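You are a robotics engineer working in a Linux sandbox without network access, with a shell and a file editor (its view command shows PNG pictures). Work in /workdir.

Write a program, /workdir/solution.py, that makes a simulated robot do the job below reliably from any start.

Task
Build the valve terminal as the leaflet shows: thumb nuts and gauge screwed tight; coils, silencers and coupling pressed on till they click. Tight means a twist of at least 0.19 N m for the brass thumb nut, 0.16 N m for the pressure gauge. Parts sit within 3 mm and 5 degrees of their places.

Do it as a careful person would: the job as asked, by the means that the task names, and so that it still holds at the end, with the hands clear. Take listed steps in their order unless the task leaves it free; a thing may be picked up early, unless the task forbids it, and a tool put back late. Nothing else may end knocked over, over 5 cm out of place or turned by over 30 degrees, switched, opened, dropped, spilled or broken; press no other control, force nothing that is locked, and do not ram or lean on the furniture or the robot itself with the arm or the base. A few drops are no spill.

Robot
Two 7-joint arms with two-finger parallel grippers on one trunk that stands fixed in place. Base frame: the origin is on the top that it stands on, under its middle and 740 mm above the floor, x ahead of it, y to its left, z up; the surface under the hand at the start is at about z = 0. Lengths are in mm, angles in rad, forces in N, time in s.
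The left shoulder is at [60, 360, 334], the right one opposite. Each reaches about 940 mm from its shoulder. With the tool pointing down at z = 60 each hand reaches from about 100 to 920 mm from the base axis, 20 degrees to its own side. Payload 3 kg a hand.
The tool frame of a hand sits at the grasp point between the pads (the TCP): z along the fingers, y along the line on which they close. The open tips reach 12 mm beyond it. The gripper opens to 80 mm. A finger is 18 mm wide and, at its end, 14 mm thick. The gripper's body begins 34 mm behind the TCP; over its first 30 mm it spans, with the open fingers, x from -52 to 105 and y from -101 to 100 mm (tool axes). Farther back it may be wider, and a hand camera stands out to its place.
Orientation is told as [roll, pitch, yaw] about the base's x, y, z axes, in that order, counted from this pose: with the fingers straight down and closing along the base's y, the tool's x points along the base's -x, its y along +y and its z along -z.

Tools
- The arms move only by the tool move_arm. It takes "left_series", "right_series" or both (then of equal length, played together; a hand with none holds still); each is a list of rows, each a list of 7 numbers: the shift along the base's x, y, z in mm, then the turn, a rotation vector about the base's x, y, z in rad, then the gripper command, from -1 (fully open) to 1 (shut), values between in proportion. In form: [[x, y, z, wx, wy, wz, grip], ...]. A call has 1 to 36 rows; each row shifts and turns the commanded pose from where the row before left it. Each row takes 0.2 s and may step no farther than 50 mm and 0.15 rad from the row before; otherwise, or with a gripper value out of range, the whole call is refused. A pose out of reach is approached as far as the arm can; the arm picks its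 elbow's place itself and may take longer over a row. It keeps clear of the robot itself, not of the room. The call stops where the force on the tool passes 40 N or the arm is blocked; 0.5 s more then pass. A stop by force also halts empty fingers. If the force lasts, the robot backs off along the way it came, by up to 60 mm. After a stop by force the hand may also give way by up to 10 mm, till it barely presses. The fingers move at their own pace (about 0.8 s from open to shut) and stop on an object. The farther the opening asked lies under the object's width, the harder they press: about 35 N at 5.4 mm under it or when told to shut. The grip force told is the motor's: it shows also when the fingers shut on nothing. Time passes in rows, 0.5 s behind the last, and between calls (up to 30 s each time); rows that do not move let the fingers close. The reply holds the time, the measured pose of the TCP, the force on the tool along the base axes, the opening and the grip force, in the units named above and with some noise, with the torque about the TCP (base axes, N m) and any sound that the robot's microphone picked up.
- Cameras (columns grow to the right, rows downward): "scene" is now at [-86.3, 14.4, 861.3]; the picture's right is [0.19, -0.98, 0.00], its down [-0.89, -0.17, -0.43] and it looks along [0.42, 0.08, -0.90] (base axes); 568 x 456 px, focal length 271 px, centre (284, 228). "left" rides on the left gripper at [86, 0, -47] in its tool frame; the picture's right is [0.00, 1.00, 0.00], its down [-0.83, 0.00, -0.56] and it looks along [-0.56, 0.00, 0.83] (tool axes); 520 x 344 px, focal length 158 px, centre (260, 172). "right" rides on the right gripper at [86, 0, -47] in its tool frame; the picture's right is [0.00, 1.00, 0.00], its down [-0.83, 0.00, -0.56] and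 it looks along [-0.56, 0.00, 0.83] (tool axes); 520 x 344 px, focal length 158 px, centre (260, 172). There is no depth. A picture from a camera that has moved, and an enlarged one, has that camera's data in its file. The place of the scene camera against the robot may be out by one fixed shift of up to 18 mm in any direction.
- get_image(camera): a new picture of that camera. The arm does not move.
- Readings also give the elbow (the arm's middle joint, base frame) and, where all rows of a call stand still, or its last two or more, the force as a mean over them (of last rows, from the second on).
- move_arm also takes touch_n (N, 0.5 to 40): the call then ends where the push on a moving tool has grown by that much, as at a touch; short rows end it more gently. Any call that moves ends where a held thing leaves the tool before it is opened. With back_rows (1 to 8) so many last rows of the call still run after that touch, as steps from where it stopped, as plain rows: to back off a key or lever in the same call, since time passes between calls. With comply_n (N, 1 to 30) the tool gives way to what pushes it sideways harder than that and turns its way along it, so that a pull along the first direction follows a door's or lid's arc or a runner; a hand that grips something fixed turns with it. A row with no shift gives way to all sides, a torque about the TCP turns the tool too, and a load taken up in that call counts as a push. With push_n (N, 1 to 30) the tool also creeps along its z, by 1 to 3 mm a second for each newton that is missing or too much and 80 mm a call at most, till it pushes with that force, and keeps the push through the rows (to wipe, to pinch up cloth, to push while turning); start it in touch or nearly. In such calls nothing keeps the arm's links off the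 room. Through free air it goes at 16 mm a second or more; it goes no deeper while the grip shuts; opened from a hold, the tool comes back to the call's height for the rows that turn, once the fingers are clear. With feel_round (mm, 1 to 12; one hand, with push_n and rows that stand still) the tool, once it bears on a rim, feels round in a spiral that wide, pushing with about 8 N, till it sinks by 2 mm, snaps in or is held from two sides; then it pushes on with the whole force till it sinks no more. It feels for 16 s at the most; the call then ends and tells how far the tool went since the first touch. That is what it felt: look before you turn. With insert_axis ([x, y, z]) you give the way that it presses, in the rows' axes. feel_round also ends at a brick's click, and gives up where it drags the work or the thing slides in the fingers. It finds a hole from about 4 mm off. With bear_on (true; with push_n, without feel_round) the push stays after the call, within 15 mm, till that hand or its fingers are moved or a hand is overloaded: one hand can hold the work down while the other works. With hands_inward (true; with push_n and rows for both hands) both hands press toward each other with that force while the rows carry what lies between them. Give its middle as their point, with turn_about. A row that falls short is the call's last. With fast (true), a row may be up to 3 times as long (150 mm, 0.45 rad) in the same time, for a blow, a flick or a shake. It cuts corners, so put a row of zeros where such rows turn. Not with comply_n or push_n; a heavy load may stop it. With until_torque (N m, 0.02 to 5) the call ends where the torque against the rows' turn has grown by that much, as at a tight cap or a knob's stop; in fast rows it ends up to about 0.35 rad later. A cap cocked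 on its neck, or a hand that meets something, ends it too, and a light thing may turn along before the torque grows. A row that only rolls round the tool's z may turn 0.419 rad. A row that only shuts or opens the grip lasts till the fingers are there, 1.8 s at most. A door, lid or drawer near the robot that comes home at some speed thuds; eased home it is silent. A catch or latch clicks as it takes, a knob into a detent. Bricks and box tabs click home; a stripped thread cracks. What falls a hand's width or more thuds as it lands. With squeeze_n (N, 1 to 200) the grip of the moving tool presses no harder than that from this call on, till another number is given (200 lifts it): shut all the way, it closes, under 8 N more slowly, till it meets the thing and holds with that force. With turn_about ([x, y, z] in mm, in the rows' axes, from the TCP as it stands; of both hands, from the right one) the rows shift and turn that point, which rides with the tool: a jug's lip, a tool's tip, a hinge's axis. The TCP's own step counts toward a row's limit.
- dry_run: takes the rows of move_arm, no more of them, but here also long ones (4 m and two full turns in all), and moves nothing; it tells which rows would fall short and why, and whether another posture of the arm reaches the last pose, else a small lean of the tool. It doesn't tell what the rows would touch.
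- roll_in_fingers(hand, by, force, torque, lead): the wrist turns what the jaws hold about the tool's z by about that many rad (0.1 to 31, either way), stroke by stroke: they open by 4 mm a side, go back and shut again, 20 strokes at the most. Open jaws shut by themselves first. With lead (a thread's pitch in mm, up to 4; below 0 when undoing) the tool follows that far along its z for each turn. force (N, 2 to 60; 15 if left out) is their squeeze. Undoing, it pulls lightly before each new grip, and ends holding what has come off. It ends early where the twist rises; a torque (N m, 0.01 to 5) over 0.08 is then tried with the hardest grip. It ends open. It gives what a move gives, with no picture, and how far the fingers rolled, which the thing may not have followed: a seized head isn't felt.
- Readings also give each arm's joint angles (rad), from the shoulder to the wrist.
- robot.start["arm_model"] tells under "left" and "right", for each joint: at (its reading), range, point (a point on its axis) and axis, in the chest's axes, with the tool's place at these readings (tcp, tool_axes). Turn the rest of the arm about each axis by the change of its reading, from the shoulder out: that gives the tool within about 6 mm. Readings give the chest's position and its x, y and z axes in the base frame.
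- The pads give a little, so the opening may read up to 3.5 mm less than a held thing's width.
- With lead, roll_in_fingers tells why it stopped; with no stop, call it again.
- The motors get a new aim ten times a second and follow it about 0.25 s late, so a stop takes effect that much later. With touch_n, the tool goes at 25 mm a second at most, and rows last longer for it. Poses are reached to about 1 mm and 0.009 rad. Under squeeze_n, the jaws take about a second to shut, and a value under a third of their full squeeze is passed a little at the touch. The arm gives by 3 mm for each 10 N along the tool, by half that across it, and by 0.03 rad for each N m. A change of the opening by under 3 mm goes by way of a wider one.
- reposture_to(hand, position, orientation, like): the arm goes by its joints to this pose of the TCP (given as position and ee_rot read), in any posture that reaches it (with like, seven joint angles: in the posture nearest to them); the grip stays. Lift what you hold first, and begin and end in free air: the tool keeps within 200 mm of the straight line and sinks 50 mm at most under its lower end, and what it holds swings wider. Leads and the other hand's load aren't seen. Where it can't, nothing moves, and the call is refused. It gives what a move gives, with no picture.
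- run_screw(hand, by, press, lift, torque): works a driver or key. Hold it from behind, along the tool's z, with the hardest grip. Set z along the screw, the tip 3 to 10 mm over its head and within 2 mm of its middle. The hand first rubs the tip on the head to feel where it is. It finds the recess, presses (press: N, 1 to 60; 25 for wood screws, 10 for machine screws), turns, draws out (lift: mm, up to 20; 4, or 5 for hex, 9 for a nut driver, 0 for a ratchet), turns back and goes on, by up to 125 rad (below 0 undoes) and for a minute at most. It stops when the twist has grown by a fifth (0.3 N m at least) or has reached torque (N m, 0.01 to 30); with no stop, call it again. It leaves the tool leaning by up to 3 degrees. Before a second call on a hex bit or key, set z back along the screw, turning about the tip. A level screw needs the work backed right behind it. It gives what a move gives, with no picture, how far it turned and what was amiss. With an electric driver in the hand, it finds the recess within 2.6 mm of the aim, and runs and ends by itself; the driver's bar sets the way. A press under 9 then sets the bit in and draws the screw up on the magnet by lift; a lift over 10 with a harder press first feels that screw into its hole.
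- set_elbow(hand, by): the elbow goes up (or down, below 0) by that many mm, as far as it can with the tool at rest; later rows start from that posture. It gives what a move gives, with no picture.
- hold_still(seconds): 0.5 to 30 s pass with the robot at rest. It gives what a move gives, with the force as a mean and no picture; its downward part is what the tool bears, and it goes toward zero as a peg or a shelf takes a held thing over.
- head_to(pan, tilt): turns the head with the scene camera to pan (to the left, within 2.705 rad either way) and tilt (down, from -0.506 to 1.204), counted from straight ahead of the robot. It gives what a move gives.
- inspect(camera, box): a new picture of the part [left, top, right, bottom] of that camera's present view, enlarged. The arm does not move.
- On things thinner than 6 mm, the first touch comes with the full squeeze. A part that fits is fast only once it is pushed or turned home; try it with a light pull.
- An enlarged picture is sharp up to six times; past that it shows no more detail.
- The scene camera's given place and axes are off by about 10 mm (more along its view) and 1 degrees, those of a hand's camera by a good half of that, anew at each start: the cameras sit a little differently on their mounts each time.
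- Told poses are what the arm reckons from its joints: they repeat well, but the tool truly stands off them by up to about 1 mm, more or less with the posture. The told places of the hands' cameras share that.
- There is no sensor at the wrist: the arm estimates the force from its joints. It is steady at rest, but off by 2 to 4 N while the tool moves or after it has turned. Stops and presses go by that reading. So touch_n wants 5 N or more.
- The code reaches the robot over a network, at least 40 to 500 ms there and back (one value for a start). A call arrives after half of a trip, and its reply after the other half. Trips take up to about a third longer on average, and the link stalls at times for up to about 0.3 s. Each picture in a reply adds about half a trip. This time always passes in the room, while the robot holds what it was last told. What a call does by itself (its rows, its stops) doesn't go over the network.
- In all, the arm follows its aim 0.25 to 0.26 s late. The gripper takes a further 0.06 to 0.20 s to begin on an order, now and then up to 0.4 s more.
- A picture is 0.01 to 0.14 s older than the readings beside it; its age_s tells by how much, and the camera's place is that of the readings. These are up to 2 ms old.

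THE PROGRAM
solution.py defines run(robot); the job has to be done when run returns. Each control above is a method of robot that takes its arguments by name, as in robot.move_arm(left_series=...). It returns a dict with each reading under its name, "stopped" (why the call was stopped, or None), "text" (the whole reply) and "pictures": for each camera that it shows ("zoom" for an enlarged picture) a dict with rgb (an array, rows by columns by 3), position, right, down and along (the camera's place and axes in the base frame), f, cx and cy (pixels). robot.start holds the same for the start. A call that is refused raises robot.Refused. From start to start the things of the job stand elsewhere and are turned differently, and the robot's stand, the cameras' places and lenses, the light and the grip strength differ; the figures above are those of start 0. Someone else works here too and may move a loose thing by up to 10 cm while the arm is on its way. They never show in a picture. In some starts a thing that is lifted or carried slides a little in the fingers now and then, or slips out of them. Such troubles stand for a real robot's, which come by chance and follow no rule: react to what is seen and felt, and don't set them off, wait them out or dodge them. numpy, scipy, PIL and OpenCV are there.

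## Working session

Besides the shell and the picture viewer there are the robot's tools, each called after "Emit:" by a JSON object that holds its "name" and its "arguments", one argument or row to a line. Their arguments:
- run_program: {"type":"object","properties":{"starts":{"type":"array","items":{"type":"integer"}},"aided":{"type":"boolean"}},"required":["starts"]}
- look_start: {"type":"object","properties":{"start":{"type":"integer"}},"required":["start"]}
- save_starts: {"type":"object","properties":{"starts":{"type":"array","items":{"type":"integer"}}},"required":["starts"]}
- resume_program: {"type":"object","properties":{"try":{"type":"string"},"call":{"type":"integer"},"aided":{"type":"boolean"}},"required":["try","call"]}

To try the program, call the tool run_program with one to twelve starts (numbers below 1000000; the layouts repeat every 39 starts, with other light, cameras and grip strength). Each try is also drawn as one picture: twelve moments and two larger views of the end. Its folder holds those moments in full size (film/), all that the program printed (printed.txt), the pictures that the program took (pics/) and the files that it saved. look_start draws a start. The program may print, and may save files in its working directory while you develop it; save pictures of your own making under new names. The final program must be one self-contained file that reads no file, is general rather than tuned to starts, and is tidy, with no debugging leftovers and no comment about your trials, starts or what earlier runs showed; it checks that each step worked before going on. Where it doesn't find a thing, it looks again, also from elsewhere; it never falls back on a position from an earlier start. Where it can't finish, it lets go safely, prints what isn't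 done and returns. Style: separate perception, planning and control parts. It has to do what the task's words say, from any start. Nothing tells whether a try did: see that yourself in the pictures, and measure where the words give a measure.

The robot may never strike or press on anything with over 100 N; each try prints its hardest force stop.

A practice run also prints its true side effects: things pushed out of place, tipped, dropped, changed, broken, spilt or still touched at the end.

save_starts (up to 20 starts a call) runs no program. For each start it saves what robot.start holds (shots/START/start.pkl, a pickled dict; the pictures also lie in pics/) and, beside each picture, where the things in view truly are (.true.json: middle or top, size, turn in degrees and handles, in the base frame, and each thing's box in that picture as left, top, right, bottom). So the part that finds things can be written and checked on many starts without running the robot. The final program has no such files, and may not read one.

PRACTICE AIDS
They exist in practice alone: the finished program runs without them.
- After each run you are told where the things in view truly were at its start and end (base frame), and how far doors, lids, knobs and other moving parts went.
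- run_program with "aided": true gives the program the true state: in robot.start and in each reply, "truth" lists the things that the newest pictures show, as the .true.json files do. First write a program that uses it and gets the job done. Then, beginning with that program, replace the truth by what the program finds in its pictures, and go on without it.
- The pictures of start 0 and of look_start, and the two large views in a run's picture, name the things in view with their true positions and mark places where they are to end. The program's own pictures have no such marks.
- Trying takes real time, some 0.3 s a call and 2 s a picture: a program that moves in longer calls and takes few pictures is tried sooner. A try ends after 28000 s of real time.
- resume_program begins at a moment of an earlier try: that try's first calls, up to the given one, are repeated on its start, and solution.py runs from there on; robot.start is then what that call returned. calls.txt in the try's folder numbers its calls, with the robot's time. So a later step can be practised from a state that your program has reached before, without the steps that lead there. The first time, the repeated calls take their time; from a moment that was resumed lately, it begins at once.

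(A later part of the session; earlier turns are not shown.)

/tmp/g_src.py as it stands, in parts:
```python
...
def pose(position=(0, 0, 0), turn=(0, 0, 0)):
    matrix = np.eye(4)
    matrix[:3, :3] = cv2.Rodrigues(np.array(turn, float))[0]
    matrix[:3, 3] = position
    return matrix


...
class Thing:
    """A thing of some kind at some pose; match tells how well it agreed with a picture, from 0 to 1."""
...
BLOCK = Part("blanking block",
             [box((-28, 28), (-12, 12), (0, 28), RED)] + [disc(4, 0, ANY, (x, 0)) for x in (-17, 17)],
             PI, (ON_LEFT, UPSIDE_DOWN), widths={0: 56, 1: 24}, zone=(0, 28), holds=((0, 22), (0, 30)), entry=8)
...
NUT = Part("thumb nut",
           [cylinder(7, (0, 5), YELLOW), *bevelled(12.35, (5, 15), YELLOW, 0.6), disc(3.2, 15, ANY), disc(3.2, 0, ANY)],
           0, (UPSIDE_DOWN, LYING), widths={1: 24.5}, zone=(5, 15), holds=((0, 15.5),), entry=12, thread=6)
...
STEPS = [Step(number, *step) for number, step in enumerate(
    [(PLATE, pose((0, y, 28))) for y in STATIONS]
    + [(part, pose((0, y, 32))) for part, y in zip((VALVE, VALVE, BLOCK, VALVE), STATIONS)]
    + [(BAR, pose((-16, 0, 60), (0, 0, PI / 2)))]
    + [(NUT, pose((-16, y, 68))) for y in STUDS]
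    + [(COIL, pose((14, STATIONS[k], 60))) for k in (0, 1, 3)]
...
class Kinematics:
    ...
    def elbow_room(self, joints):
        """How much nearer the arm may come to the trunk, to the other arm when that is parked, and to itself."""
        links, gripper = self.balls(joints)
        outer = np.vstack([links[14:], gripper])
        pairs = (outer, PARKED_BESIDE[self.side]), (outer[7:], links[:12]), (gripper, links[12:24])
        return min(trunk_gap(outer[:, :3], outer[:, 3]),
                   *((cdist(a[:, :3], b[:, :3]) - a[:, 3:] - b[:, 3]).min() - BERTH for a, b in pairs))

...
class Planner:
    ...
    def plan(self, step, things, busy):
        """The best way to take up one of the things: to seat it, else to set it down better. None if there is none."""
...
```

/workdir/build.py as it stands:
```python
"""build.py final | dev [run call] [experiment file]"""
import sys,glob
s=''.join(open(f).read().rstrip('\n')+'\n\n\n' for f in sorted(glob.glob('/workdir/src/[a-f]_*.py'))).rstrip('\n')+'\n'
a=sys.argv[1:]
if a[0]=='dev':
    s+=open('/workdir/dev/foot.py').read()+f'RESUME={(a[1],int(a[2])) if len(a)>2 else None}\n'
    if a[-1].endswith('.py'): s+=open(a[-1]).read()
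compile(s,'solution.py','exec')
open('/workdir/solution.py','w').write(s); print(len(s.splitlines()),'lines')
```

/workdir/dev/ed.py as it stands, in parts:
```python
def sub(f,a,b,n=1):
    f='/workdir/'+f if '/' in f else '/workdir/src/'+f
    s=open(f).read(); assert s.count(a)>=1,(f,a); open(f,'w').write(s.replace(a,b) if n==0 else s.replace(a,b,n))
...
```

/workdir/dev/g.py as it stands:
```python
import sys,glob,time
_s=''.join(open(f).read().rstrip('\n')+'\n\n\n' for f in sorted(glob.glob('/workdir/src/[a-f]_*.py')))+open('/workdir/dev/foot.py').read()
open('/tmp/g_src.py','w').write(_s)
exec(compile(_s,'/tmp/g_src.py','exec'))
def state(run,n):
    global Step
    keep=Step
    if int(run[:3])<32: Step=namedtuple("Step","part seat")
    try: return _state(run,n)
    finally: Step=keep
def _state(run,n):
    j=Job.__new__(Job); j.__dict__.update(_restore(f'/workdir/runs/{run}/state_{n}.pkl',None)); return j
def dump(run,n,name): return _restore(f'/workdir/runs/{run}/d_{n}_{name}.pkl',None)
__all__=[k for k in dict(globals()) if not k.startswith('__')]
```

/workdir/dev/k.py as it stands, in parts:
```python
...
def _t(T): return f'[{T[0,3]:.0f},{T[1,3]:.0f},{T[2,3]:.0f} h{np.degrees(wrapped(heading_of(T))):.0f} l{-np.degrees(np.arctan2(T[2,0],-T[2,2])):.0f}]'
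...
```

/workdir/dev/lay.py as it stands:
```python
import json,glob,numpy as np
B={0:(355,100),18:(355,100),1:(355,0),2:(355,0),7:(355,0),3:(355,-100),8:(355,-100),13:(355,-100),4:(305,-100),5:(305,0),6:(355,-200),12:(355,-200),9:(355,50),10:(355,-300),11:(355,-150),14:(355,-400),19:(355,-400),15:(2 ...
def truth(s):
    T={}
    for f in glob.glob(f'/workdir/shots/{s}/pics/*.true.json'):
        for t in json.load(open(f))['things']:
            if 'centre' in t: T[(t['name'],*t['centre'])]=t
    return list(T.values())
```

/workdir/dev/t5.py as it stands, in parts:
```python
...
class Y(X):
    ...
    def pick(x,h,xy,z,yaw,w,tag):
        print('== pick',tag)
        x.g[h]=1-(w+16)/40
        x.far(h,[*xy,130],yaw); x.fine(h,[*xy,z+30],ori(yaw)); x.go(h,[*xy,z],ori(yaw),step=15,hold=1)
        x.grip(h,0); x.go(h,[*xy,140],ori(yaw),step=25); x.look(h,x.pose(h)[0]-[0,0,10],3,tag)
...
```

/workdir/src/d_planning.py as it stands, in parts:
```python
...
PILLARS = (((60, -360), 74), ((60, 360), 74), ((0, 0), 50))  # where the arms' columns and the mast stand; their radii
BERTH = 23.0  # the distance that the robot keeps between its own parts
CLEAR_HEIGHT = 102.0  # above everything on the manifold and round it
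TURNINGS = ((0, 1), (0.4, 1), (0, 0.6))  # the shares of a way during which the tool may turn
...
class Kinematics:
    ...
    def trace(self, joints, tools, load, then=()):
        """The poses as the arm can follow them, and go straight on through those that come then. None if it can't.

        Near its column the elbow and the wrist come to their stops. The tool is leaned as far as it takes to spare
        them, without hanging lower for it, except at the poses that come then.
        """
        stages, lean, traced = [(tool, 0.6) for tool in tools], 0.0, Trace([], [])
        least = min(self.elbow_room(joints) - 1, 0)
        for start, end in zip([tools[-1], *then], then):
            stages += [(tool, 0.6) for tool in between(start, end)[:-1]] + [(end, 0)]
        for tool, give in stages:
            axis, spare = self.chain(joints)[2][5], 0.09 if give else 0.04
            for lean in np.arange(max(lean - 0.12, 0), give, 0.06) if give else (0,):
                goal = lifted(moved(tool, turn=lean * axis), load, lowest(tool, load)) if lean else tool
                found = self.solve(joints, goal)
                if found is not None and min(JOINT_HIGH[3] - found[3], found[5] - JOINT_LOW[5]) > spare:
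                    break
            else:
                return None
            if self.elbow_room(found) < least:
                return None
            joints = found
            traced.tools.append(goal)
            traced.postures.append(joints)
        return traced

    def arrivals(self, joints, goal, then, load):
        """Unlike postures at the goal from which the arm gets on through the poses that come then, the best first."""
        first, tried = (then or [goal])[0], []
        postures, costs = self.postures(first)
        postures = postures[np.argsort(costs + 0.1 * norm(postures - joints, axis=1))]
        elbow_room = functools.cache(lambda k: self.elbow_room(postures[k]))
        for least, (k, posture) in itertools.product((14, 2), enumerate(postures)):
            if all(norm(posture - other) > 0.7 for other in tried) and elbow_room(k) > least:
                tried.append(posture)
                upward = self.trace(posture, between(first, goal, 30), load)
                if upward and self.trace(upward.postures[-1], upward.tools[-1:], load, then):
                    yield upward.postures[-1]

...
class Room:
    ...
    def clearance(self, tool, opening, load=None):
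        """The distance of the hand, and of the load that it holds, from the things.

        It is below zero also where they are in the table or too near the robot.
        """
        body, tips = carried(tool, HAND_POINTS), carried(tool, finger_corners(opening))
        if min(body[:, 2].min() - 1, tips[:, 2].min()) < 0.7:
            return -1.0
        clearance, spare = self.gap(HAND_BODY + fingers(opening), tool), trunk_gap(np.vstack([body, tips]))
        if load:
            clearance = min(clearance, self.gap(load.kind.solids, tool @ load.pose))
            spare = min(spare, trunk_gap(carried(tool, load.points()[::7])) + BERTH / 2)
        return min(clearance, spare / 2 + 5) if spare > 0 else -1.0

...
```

```bash
cd /workdir && cat src/d_planning.py | tail -n +421
```

```text
    if part.period:
        ways = [(bearing(thing.pose[:3, axis]), width) for axis, width in part.widths.items()
                if abs(thing.pose[2, axis]) < 0.5]
    elif abs(thing.pose[2, 2]) > 0.99:
        ways = [(way, part.widths[1]) for way in np.arange(12) * PI / 12]
    else:
        ways = [(bearing(thing.pose[:3, 2]) + PI / 2, part.widths[1])]
    core = carried(thing.pose, (0, 0, np.mean(part.zone)))
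    floor = max(thing.points()[:, 2].min(), 0)
    top = carried(thing.pose, [(0, 0, z) for z in part.zone])[:, 2].max() + (8 if part.period and not upright else 0)
    rolls = (0,) if upright or part.period else (0, 0.2, -0.2)
    for (way, width), side, lean, roll in itertools.product(ways, (-1, 1), leans, rolls):
        tool = moved(tool_pose(core, way + side * PI / 2, lean), turn=roll * thing.pose[:3, 2])
        if upright and lean == 0:
            tools = [(1.2 * rank, moved(tool, carried(thing.pose, (0, 0, hold)) - core) @ pose((along, 0, 0)))
                     for rank, (along, hold) in enumerate(part.holds)]
        else:
            tool = moved(tool, -(3 if lean < 0.8 else 6) * tool[:3, 2])
            tip = carried(tool, finger_corners(width + 10))[:, 2].min()
            least = max(floor + 1.2 - tip, 2.5 - carried(tool, HAND_POINTS)[:, 2].min(), 0)
            tools = [(max(tip + lift + 7 - top, 0) + (lift - least) / 3, raised(tool, lift))
                     for lift in (least, least + 6) if tip + lift < top - 2.5 - (lift - least)]
        long_sides = part.period and width < 30
        for (cost, tool), (twist, shift) in itertools.product(tools, dodges):
            tool = moved(tool, shift * (3 if long_sides else np.cos(lean)) * level(heading_of(tool)))
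            if (long_sides or not twist) and gaps(HAND_BODY, carried(inv(tool), thing.points())).min() > 3:
                cost += 30 * abs(lean) / np.ptp(part.zone) + 20 * abs(roll) + 12 * abs(twist) + abs(shift)
                span = (width + 18 * abs(np.sin(twist))) / np.cos(twist)
                yield Grasp(moved(tool, turn=(0, 0, twist)), span, width, as_held(thing, tool), cost)


def visit(room, tool, width, plays):
    """How the hand best stands at a pose, with one of the given plays between each pad and the thing."""
    best = Visit(np.inf, tool, width)
    for play in plays:
        clearance = room.clearance(tool, width + 2 * play)
        cost = max(10 - clearance, 0) ** 2 / 8 + (plays[0] - play) / 3
        if clearance > 1.0 and cost < best.cost:
            best = Visit(cost, tool, width + 2 * play)
        if clearance > 10:
            break
    return best


def seatings(room, seat, grasp):
    """The ways in which the hand can stand with its load on the seat, or on the beginning of its thread."""
    part, slant = grasp.load.kind, skew(grasp.load)
    if slant > (1.1 if part.clicks or part.thread else 0.3):
        return []
    room = room.near(seat[:3, 3], 300, above=MANIFOLD_TOP + 1 if slant < 0.15 or part is PLATE else -1.0)
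    return [visit(room, raised(seat, part.thread) @ spin(angle) @ inv(grasp.load.pose), grasp.width, (7, 4, 2.5))
            for angle in np.arange(0, 2 * PI - 0.01, part.period or PI / 8)]


def restings(grasp, rest):
    """Poses of the tool, over the origin, in which it sets its load down in a way of resting, or all but does."""
    load, hand = grasp.load, np.vstack([HAND_POINTS, finger_corners(grasp.width)])
    for twist in (0, PI)[:1 if load.kind.period > PI else 2]:
        exact = rest @ spin(twist) @ inv(load.pose)
        lean = np.arctan2(exact[2, 0], -exact[2, 2])
        if abs(exact[2, 1]) > 0.1:
            continue
        for short in (0, 0.07, 0.14, 0.21):
            tool = exact @ pose(turn=(0, np.sign(lean) * short, 0))
            tool = raised(tool, 0.3 - carried(tool, load.points())[:, 2].min())
            lift = max(1 - carried(tool, hand)[:, 2].min(), 3 - carried(tool, HAND_POINTS)[:, 2].min(), 0)
            if lift < 3:
                yield moved(tool, (*-carried(tool, load.middle)[:2], lift))
                break


def lookouts(arm, point, heading, room):
    """Poses from which the hand's camera looks at a point on the table, the handiest first."""
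    options = []
    for way, (back, height) in itertools.product(np.arange(12) * PI / 6, ((20, 150), (110, 170), (200, 220))):
        tool = tool_pose((*(point - back * level(way))[:2], height), way)
        cost = arm.strain(tool) + 0.5 * abs(wrapped(way - heading)) + back / 70
        eye = carried(tool, (86, 0, -47))
        sight = eye + np.linspace(0, 0.8, 12)[:, None] * (point - eye)
        if cost < np.inf and all(norm(sight[:, :2] - place, axis=1).min() > radius + 10 for place, radius in PILLARS):
            options.append((cost, tool))
    for cost, tool in sorted(options, key=lambda option: option[0]):
        if room.is_free([tool], 80, None, margin=20):
            yield cost, tool


def blind_spot(unseen, manifold):
    """The middle of the largest patch among the unseen spots on which a part could stand. None if there is none."""
    for place, radius in PILLARS:
        unseen = unseen[norm(unseen[:, :2] - place, axis=1) > radius + 15]
    if not len(unseen):
        return None
    company = KDTree(unseen).query_ball_point(unseen, 100, return_length=True)
    best = np.argmax(company * np.exp(-norm((unseen - manifold[:3, 3]) / (250, 450, 1), axis=1) ** 2))
    return unseen[best] if company[best] > 2 else None


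def calibration_poses(arm, manifold):
    """Poses that differ in place, height and heading, and in which the hand's camera sees the manifold."""
    radius, azimuth = arm.polar(manifold)
    middle = arm.place(np.clip(radius, 350, 640), azimuth, 0)
    return [tool_pose(middle + carried(spin(azimuth), offset), azimuth + turn)
            for offset, turn in (((0, 70, 210), -0.3), ((20, 50, 130), -0.9), ((-10, 0, 125), 0),
                                 ((20, -50, 130), 0.9), ((0, -70, 210), 0.3))]


# A way to get a thing: with which arm, how the hand stands for it, and either its grasp or by how much it is dragged.
Plan = namedtuple("Plan", "cost side thing pick grasp drag", defaults=[None] * 5)
# A way to turn a part on its seat: with which arm, from which pose of the tool, with which opening, by which angle.
Stroke = namedtuple("Stroke", "cost side tool opening angle")


class Planner:
    """Chooses how things are taken and left. It shuns the poses at which something has gone wrong before."""

    LEANS = (0.3, -0.3, 0.6, -0.52, 0.78, 0.88, 0.98, 1.05)
    DODGES = ((0.25, 0), (-0.25, 0), (0.45, 0), (-0.45, 0), (0, 6), (0, -6))
    DETOUR = 9.0  # the cost of setting a thing down and taking it anew
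    # Leans and dodges that are tried in turn, and the cost under which a plan is good enough to try no more.
    CHOICES = (((0,), [(0, 0)], DETOUR), (LEANS, [(0, 0)], 2.5 * DETOUR), ((0, *LEANS), DODGES, np.inf))

    def __init__(self, bench):
        self.bench, self.setbacks, self.detours, self.reach = bench, [], [], {}
        self.arms = {side: Kinematics(side) for side in bench.frames}

    def room(self, without=None):
        return Room([thing for thing in self.bench.things() if thing is not without])

    def misgiving(self, side, tool):
        offsets = [difference(other, tool) for each, other in self.setbacks if each == side]
        turns = np.array([norm(turn) for shift, turn in offsets if norm(shift) < 20])
        return len(turns) + 2 * np.sum(turns < 0.45) ** 2 + 2 * np.sum(turns < 0.04)

    def is_urgent(self, thing):
        """Whether a part lies on the manifold, or where the growing terminal would later keep the hand from it."""
        if thing.middle[2] > MANIFOLD_TOP + 1:
            return True
        last = max(step.number for step in STEPS if step.part is thing.kind)
        terminal = [Thing(step.part, self.bench.frame @ step.seat) for step in STEPS[:last]]
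        failures = sum(norm(tool[:2, 3] - thing.middle[:2]) < 30 for _, tool in self.setbacks)
        if last <= len(self.bench.seated) or failures > 4 or distance(thing.points()[::9], terminal) > 120:
            return False
        room = Room(self.bench.fixed + terminal).near(thing.middle, 320)
        return all(visit(room, each.tool, each.width, (5,)).cost > 5 for each in grasps(thing))

    def attainable(self, side, tool):
        """Whether an arm can come down to a pose from above, which near the robot is not a matter of course."""
        if all(norm(tool[:2, 3] - place) > radius + 275 for place, radius in PILLARS):
            return True
        key = (side, *np.round(tool[:3, 3] / 8), *np.round(tool[:3, 2], 1), *np.round(2 * tool[:2, 1]))
        if key not in self.reach:
            self.reach[key] = any(map(len, self.arms[side].arrivals(PARKED, lifted(tool), [tool], None)))
        return self.reach[key]

    def effort(self, side, each):
        """The cost of a visit for one arm."""
        return each.cost + (each.cost < np.inf and self.arms[side].strain(each.tool) + self.misgiving(side, each.tool))

    def easiest(self, side, visits):
        """The visit that suits an arm best, with the arm's effort as its cost."""
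        best = Visit(np.inf, None, None)
        for each in sorted(visits, key=lambda each: each.cost):
            if each.cost >= best.cost:
                break
            cost = self.effort(side, each)
            if cost < best.cost and self.attainable(side, each.tool):
                best = each._replace(cost=cost)
        return best

    def seating(self, side, step, grasp):
        return self.easiest(side, seatings(self.room(), self.bench.seat(step, side), grasp))

    def stroke(self, step, busy):
        """The best way to turn the part of a step about its thread. None if there is none."""
        part, strokes, notch = step.part, [], PI / 16
        room = Room([Thing(thing.kind, raised(thing.pose, 4 * (thing in self.bench.loose)))
                     for thing in self.bench.things() if thing is not self.bench.on_seat(step)])
        for (side, arm), play in itertools.product(self.arms.items(), (4, 2.5)):
            place, opening = carried(self.bench.seat(step, side), (0, 0, part.holds[0][1])), part.widths[1] + 2 * play
            near, tools = room.near(place, 300, MANIFOLD_TOP + 1), [tool_pose(place, k * notch) for k in range(32)]
            barred = np.array([k * notch for k, tool in enumerate(tools) if near.clearance(tool, opening) < 1.5])
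            for middle in tools:
                for joints, strain in itertools.islice(zip(*arm.postures(middle)), 1):
                    free = np.abs(wrapped(barred - heading_of(middle))).min(initial=PI) - notch
                    half = min(free, joints[6] - JOINT_LOW[6] - 0.4, JOINT_HIGH[6] - joints[6] - 0.4, 2.2)
                    if half > 0.15:
                        start = moved(middle, turn=(0, 0, half))
                        cost = strain + part.thread / half - play / 3 + (side != busy) + self.misgiving(side, start)
                        strokes.append(Stroke(cost, side, start, opening, 2 * half))
        return min(strokes, key=lambda stroke: stroke.cost, default=None)

    def clearings(self, side):
        """Free places that suit this arm and the one nearest to the manifold, after a detour both; the best first."""
        outward = np.abs(carried(inv(self.bench.frame), self.bench.spots) - WORK_AREA.middle) - WORK_AREA.half
        spots = self.bench.spots[self.bench.seen & (outward[:, :2].max(1) < -110)]
        others = np.vstack([self.room().points[::3], self.bench.spots[~self.bench.seen]])
        costs = np.maximum(110 - KDTree(others[:, :2]).query(spots[:, :2])[0], 0) / 12
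        for each in self.arms if self.detours else (side, next(iter(self.arms))):
            costs += np.maximum(np.abs(norm(spots[:, :2] - SHOULDERS[each][:2], axis=1) - 480) - 100, 0) / 50
        costs += np.maximum(170 - spots[:, 0], 0) / 10
        chosen = []
        for spot in spots[np.argsort(costs)[:150]]:
            if all(norm(spot - other) > 60 for other in chosen):
                chosen.append(spot)
        return chosen[:4]

    def resting(self, side, grasp):
        """How the hand best sets its load down in a free place, as nearly upright as it can."""
        room, visits = self.room(), []
        for spot in self.clearings(side):
            near = room.near(spot, 300)
            for rest in grasp.load.kind.rests:
                for tool, angle in itertools.product(restings(grasp, rest), np.arange(8) * PI / 4):
                    each = visit(near, pose(spot, (0, 0, angle)) @ tool, grasp.width, (8,))
                    visits.append(each._replace(cost=each.cost + 6 * angle_between(rest[:3, 2], (0, 0, 1))))
        return self.easiest(side, visits)

    def picks(self, things, leans, dodges, busy):
        """The ways to take up one of the things, the cheapest first. Changing from the busy arm costs something."""
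        plans = []
        for thing in things:
            room = self.room(without=thing).near(thing.middle, 320)
            for grasp in grasps(thing, leans, dodges):
                pick = visit(room, grasp.tool, grasp.span, (9, 5, 2.5))
                cost = 3 * (1 - thing.match) + grasp.cost
                plans += [Plan(cost + self.effort(side, pick) + 1.5 * (side != busy), side, thing, pick, grasp)
                          for side in self.arms]
        return sorted(plans, key=lambda plan: plan.cost)

    def plan(self, step, things, busy):
        """The best way to take up one of the things: to seat it, else to set it down better. None if there is none."""
        best, endings, detour = Plan(np.inf), {}, self.DETOUR * (1 + self.detours.count(step.part))
        for leans, dodges, enough in self.CHOICES:
            for plan in self.picks(things, leans, dodges, busy):
                if plan.cost >= best.cost:
                    break
                if not self.attainable(plan.side, plan.pick.tool):
                    continue
                key = (plan.side, plan.thing.kind, *np.round(plan.grasp.load.pose.ravel(), 1))
                if key not in endings:
                    cost = self.seating(plan.side, step, plan.grasp).cost if plan.thing.kind is step.part else np.inf
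                    endings[key] = cost if cost < np.inf else detour + self.resting(plan.side, plan.grasp).cost
                cost = plan.cost + endings[key] + 3 * skew(plan.grasp.load)
                if cost < best.cost:
                    best = plan._replace(cost=cost)
            if best.cost < enough:
                break
        return best if best.thing else None

    def drag(self, things):
        """The best way to drag a flat thing under the fingertips to where it can be taken. None if there is none."""
        plans = []
        for thing, side in itertools.product([thing for thing in things if thing.kind in (BAR, PLATE)], (-1, 1)):
            room, part = self.room(without=thing).near(thing.middle, 400), thing.kind
            tool = tool_pose(thing.middle + (0, 0, part.size[2] / 2 + TIP), bearing(thing.pose[:3, 0]) + side * PI / 2)
            pick, margin = Visit(0, tool, min(part.size[0] - 30, 40)), min(room.gap(part.solids, thing.pose), 5) - 0.5
            for way in map(level, np.arange(12) * PI / 6):
                for length in range(0, 130, 8):
                    there = Thing(part, moved(thing.pose, length * way))
                    if room.gap(part.solids, there.pose) < margin or room.clearance(moved(tool, length * way),
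                                                                                    pick.opening) < 1.5:
                        break
                    cost = length / 30 + min(visit(room, each.tool, each.width, (9, 5)).cost + each.cost
                                             for each in grasps(there))
                    plans += [Plan(cost + self.effort(side, pick), side, thing, pick, drag=length * way)
                              for side in self.arms if cost < np.inf]
        return min([plan for plan in plans if plan.cost < np.inf], key=lambda plan: plan.cost, default=None)
```

```bash
cd /workdir/dev && cat ed.py && cat > e1.py <<'EOF'
from ed import *
sub(D,'''BERTH = 23.0  # the distance that the robot keeps between its own parts
''','''BERTH, GRAZE = 23.0, 3.0  # the distance that the robot keeps between its own parts, and how much of it it may give up
''')
sub(D,"least = min(self.elbow_room(joints) - 1, 0)","least = min(self.elbow_room(joints) - 1, -GRAZE)")
sub(D,"itertools.product((14, 2), enumerate(postures))","itertools.product((14, 2, 1 - GRAZE), enumerate(postures))")
sub(D,"if spare > 0 else -1.0","if spare > -GRAZE else -1.0")
EOF
python e1.py; cat t65.py; cat k.py | head -150
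```

```text
def sub(f,a,b,n=1):
    f='/workdir/'+f if '/' in f else '/workdir/src/'+f
    s=open(f).read(); assert s.count(a)>=1,(f,a); open(f,'w').write(s.replace(a,b) if n==0 else s.replace(a,b,n))
def cut(f,a,b,new):
    "replace from a up to (not including) b"
    f='/workdir/'+f if '/' in f else '/workdir/src/'+f
    s=open(f).read(); i=s.index(a); j=s.index(b,i+1) if b else len(s); open(f,'w').write(s[:i]+new+s[j:])
A,B,C,D,E,F='a_geometry.py','b_things.py','c_perception.py','d_planning.py','e_control.py','f_job.py'
from g import *
J=state('028_start82',366); P=J.planner; P.reach={}
for t in (Thing(NUT,pose((42,-242,0))),Thing(BLOCK,pose((143,314,0),(0,0,np.radians(67.6)))@BLOCK.rests[1])):
  rows=[]
  for g in grasps(t,(0,)+P.LEANS,((0,0),)+P.DODGES):
    tips=carried(g.tool,finger_corners(g.width+5)); body=carried(g.tool,HAND_POINTS)
    each=[round(float(gaps([s],carried(inv(f),np.vstack([body,tips]))).min())) for ss,f in MAST+COLUMNS for s in ss]
    rows.append((trunk_gap(np.vstack([body,tips])),trunk_gap(tips),each,g))
  rows.sort(key=lambda r:-r[0])
  for a,b,e,g in rows[:6]:
    print(f'{a:.0f} {b:.0f}',e,_t(g.tool),{s:(len(k.postures(g.tool)[0]),round(max([k.elbow_room(q) for q in k.postures(g.tool)[0]],default=-99))) for s,k in P.arms.items()})
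"""kinematic dry test: python k.py layouts..."""
import sys,glob,time,pickle,collections
_s=''.join(open(f).read().rstrip('\n')+'\n\n\n' for f in sorted(glob.glob('/workdir/src/[a-f]_*.py')))
open('/tmp/k_src.py','w').write(_s); exec(compile(_s,'/tmp/k_src.py','exec'))
import lay
def _t(T): return f'[{T[0,3]:.0f},{T[1,3]:.0f},{T[2,3]:.0f} h{np.degrees(wrapped(heading_of(T))):.0f} l{-np.degrees(np.arctan2(T[2,0],-T[2,2])):.0f}]'
class Fake:
    class Refused(Exception): pass
    def __init__(s,n):
        s.start=pickle.load(open(f'/workdir/shots/{n}/start.pkl','rb')); s.K={h:Kinematics(h) for h in SIDES}
        s.q={h:np.array(s.start[h+'_joint angles']) for h in SIDES}; s.o={h:80. for h in SIDES}; s.t=0; s.c=collections.Counter()
        s.T={h:pose(s.start[h+'_position'],Rotation.from_euler('xyz',s.start[h+'_ee_rot']).as_rotvec())@tool_pose((0,0,0),0) for h in SIDES}; s.w=0
    def reply(s,text=''):
        r={'stopped':None,'text':text}
        for h in SIDES:
            T=s.T[h]; r.update({h+'_position':T[:3,3].tolist(),h+'_ee_rot':Rotation.from_matrix((T@tool_pose((0,0,0),0))[:3,:3]).as_euler('xyz'),h+'_joint angles':s.q[h],h+'_opening':s.o[h]})
        return r
    def go(s,h,rows):
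        q,T=s.q[h],s.T[h]
        for r in rows:
            for G in between(T,moved(T,r[:3],r[3:6])):
                n=s.K[h].solve(q,G)
                if n is None: return q,T,False
                q,T=n,G
        return q,T,True
    def move_arm(s,**k):
        h='left' if 'left_series' in k else 'right'; rows=k[h+'_series']
        assert len(rows)<=36 and max(norm(r[:3]) for r in rows)<=50
        s.q[h],s.T[h],ok=s.go(h,rows); s.o[h]=(1-rows[-1][6])*40 or s.w; s.t+=.2*len(rows)+.7
        return s.reply()
    def dry_run(s,**k):
        h='left' if 'left_series' in k else 'right'
        return s.reply('every row is in reach' if s.go(h,k[h+'_series'])[2] else 'no')
    def reposture_to(s,hand,position,orientation,like):
        G=pose(position,Rotation.from_euler('xyz',orientation).as_rotvec())@tool_pose((0,0,0),0)
        q=np.array(like); a,b=s.T[hand][:3,3],G[:3,3]; sw=np.array([s.K[hand].chain(x)[0][:3,3] for x in np.linspace(s.q[hand],q,12)])
        d=unit(b-a); off=sw-a; off=off-np.clip(off@d,0,norm(b-a))[:,None]*d
        if norm(off,axis=1).max()>200 or sw[:,2].min()<min(a[2],b[2])-50: s.c['refused']+=1; raise s.Refused()
        s.q[hand],s.T[hand]=q,G; s.t+=2.5; s.c['rep']+=1
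        return s.reply()
def test(n,V=False):
    run=None
    if '_' in n: run=n; n=int(n.split('start')[1])%39
    n=int(n)
    R=Fake(n); j=Job(R); M=pose((*lay.B[n],0)); t0=time.process_time()
    for arm in j.arms.values():
        arm.rise(308); arm.move(drawn_in(arm.links,arm.aim,420)); arm.park(Room([Thing(UNSEEN, pose())]))
    room=Room([Thing(SURROUNDINGS,M),usual_leaflet(M)]); cal={}
    for arm in sorted(j.arms.values(),key=lambda a:a.links.polar(M)[0]):
        cal[arm.side]=sum(arm.gets_to(t,room) for t in calibration_poses(arm.links,M)); arm.park(room)
    j.bench=b=Bench({h:M for h in cal if cal[h]>=3}); j.planner=Planner(b); b.fix(usual_leaflet(M)); b.seen[:]=True
    for t in lay.truth(n):
        k=next((p for p in PARTS if p.name.split()[-1]==t['name'].split()[-1]),None)
        if k and not any(norm(o.middle[:2]-t['centre'][:2])<8 for o in b.loose):
            P=pose((*t['centre'][:2],10*(k is PLATE)),(0,0,np.radians(t['yaw']+90)))
            if t['tilt']>30: P=P@k.rests[1]
            b.loose.append(Thing(k,P))
    import os
    if os.path.exists(f'/tmp/bench_{n}.pkl'):
        class U(pickle.Unpickler):
            def persistent_load(s,n): return globals()[n]
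        o=U(open(f'/tmp/bench_{n}.pkl','rb')).load(); b.loose,b.keep_out,b.fixed[1]=[t for t in o.loose if t.match>.62],o.keep_out,o.fixed[1]
    if run:
        class U(pickle.Unpickler):
            def persistent_load(s,n): return globals().get(n)
        L=sorted(glob.glob(f'/workdir/runs/{run}/state_*.pkl'),key=lambda f:int(f.split('_')[-1][:-4]))
        o=U(open(L[0],'rb')).load()['bench']; tr=b.loose; b.loose,b.keep_out,b.fixed[1]=[t for t in o.loose if t.match>.62],o.keep_out,o.fixed[1]
        b.loose+=[t for t in tr if t.kind in PARTS and all(norm(t.middle-u.middle)>30 for u in b.loose)]
    Arm.look=lambda *a,**k:[]
    def stock(s,v,p,close=False):
        f=[t for t in s.loose if norm(t.middle[:2]-p.mean(0)[:2])<100]
        for t in f: t.match=1
        return f
    Bench.take_stock=stock
    G=globals(); G['fit_pose']=lambda v,t,*a,**k:Thing(t.kind,t.pose); G['fit_load']=lambda v,t,l:l; G['fit_seated']=lambda v,t,o:t
    def take(s,g): R.w=g.width; s.grip(0); s.grasp=g
    Arm.take=take
    Job.insert=lambda s,step:s.arm.follow([raised(s.arm.aim,step.part.thread-step.part.entry-5)])
    Arm.meets=lambda *a:True
    Job.search=lambda s:iter([0])
    def sd(s,f=Job.set_down):
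        R.c['setdown']+=1; f(s); t=b.loose[-1]; r=min(t.kind.rests,key=lambda r:norm(r[2,:3]-t.pose[2,:3]))
        A=t.pose@inv(r); b.loose[-1]=Thing(t.kind,pose((*A[:2,3],0),(0,0,bearing(A[:3,0])))@r)
    j.set_down=lambda:sd(j)
    worst=(0,'')
    for work,step in j.agenda:
        if work==PUT_ON and not any(t.kind is step.part for t in b.loose): b.seated.append(Thing(step.part,M@step.seat)); print('   missing',step.part.name); continue
        R.w=step.part.widths[1]; j.planner.detours=[]; t=time.process_time(); side=j.arm and j.arm.side
        try: j.persist(j.put_on,step) if work==PUT_ON else j.persist(j.screw,step,True)
        except LookupError as e:
            print('   FAIL',work,step.part.name,e,[t.middle.round() for t in b.loose if t.kind is step.part]); b.seated.append(Thing(step.part,M@step.seat))
            if j.arm: j.arm.grasp=None
        worst=max(worst,(round(time.process_time()-t,1),step.part.name)); R.c['swap']+=side!=j.arm.side
        if V: print(work,step.part.name,j.arm.side,_t(j.arm.tool),j.arm.joints.round(1),f'{time.process_time()-t:.1f}')
    j.persist(j.withdraw)
    print(n,lay.B[n],cal,f't{R.t:.0f} cpu{time.process_time()-t0:.0f}',worst,dict(R.c),flush=True)
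if __name__=='__main__':
    for n in sys.argv[1:]:
        if n!='v': test(n,'v' in sys.argv)
```

```bash
cd /workdir/dev && export OMP_NUM_THREADS=1 OPENBLAS_NUM_THREADS=1 && cat g.py && cat > t69.py <<'EOF'
from g import *
import time
J=state('028_start82',366); P=J.planner; P.reach={}; P.setbacks=[]
print([ (t.kind.name,t.middle.round()) for t in J.bench.loose])
for t,k in ((Thing(NUT,pose((42,-242,0))),NUT),(Thing(BLOCK,pose((143,314,0),(0,0,np.radians(67.6)))@BLOCK.rests[1]),BLOCK)):
    J.bench.loose=[x for x in J.bench.loose if norm(x.middle-t.middle)>20]+[t]
    t0=time.process_time()
    step=[s for s in STEPS if s.part is k][-1]
    p=P.plan(step,[t],None)
    print(k.name,p and (round(p.cost,1),p.side,_t(p.pick.tool),p.pick.opening),time.process_time()-t0)
EOF
python t69.py; timeout 400 python k.py 4 16
```

```text
import sys,glob,time
_s=''.join(open(f).read().rstrip('\n')+'\n\n\n' for f in sorted(glob.glob('/workdir/src/[a-f]_*.py')))+open('/workdir/dev/foot.py').read()
open('/tmp/g_src.py','w').write(_s)
exec(compile(_s,'/tmp/g_src.py','exec'))
def state(run,n):
    global Step
    keep=Step
    if int(run[:3])<32: Step=namedtuple("Step","part seat")
    try: return _state(run,n)
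    finally: Step=keep
def _state(run,n):
    j=Job.__new__(Job); j.__dict__.update(_restore(f'/workdir/runs/{run}/state_{n}.pkl',None)); return j
def dump(run,n,name): return _restore(f'/workdir/runs/{run}/d_{n}_{name}.pkl',None)
__all__=[k for k in dict(globals()) if not k.startswith('__')]
[('valve coil', array([ 452., -200.,   13.])), ('pressure gauge', array([ 330., -300.,   16.])), ('valve coil', array([368.,   3.,  13.])), ('thumb nut', array([  42., -242.,    8.])), ('valve coil', array([114.,  63.,  13.])), ('cylinder cap', array([376., 409.,   7.])), ('cylinder cap', array([303., 411.,   7.])), ('cylinder cap', array([230., 412.,   7.])), ('hose coupling', array([ 156., -273.,   17.])), ('holder', array([ 219., -374.,    8.])), ('silencer', array([ 272., -340.,   22.])), ('silencer', array([192.,  19.,  23.]))]
plan: thumb nut of 1: left cost 20.8 nut(42.0,-242.0,0.0 y0.0 t0.0 m1.00) [40.3,-235.5,16.1 h-75 l30] w24.5 o42.5 c3.4 cpu4.1
thumb nut (np.float64(20.8), 'left', '[40.3,-235.5,16.1 h-75 l30]', np.float64(42.5)) 4.065541365
plan: blanking block of 1: None 
blanking block None 0.41379806499999994
   missing pressure gauge
4 (305, -100) {'right': 5, 'left': 5} t739 cpu60 (10.3, 'seal plate') {'rep': 58, 'setdown': 1, 'swap': 2}
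   missing pressure gauge
   missing hose coupling
16 (305, -50) {'right': 5, 'left': 5} t850 cpu97 (25.7, 'valve coil') {'rep': 87, 'swap': 4, 'setdown': 4}
```

```bash
cd /workdir && python build.py dev
```

```text
2302 lines
```

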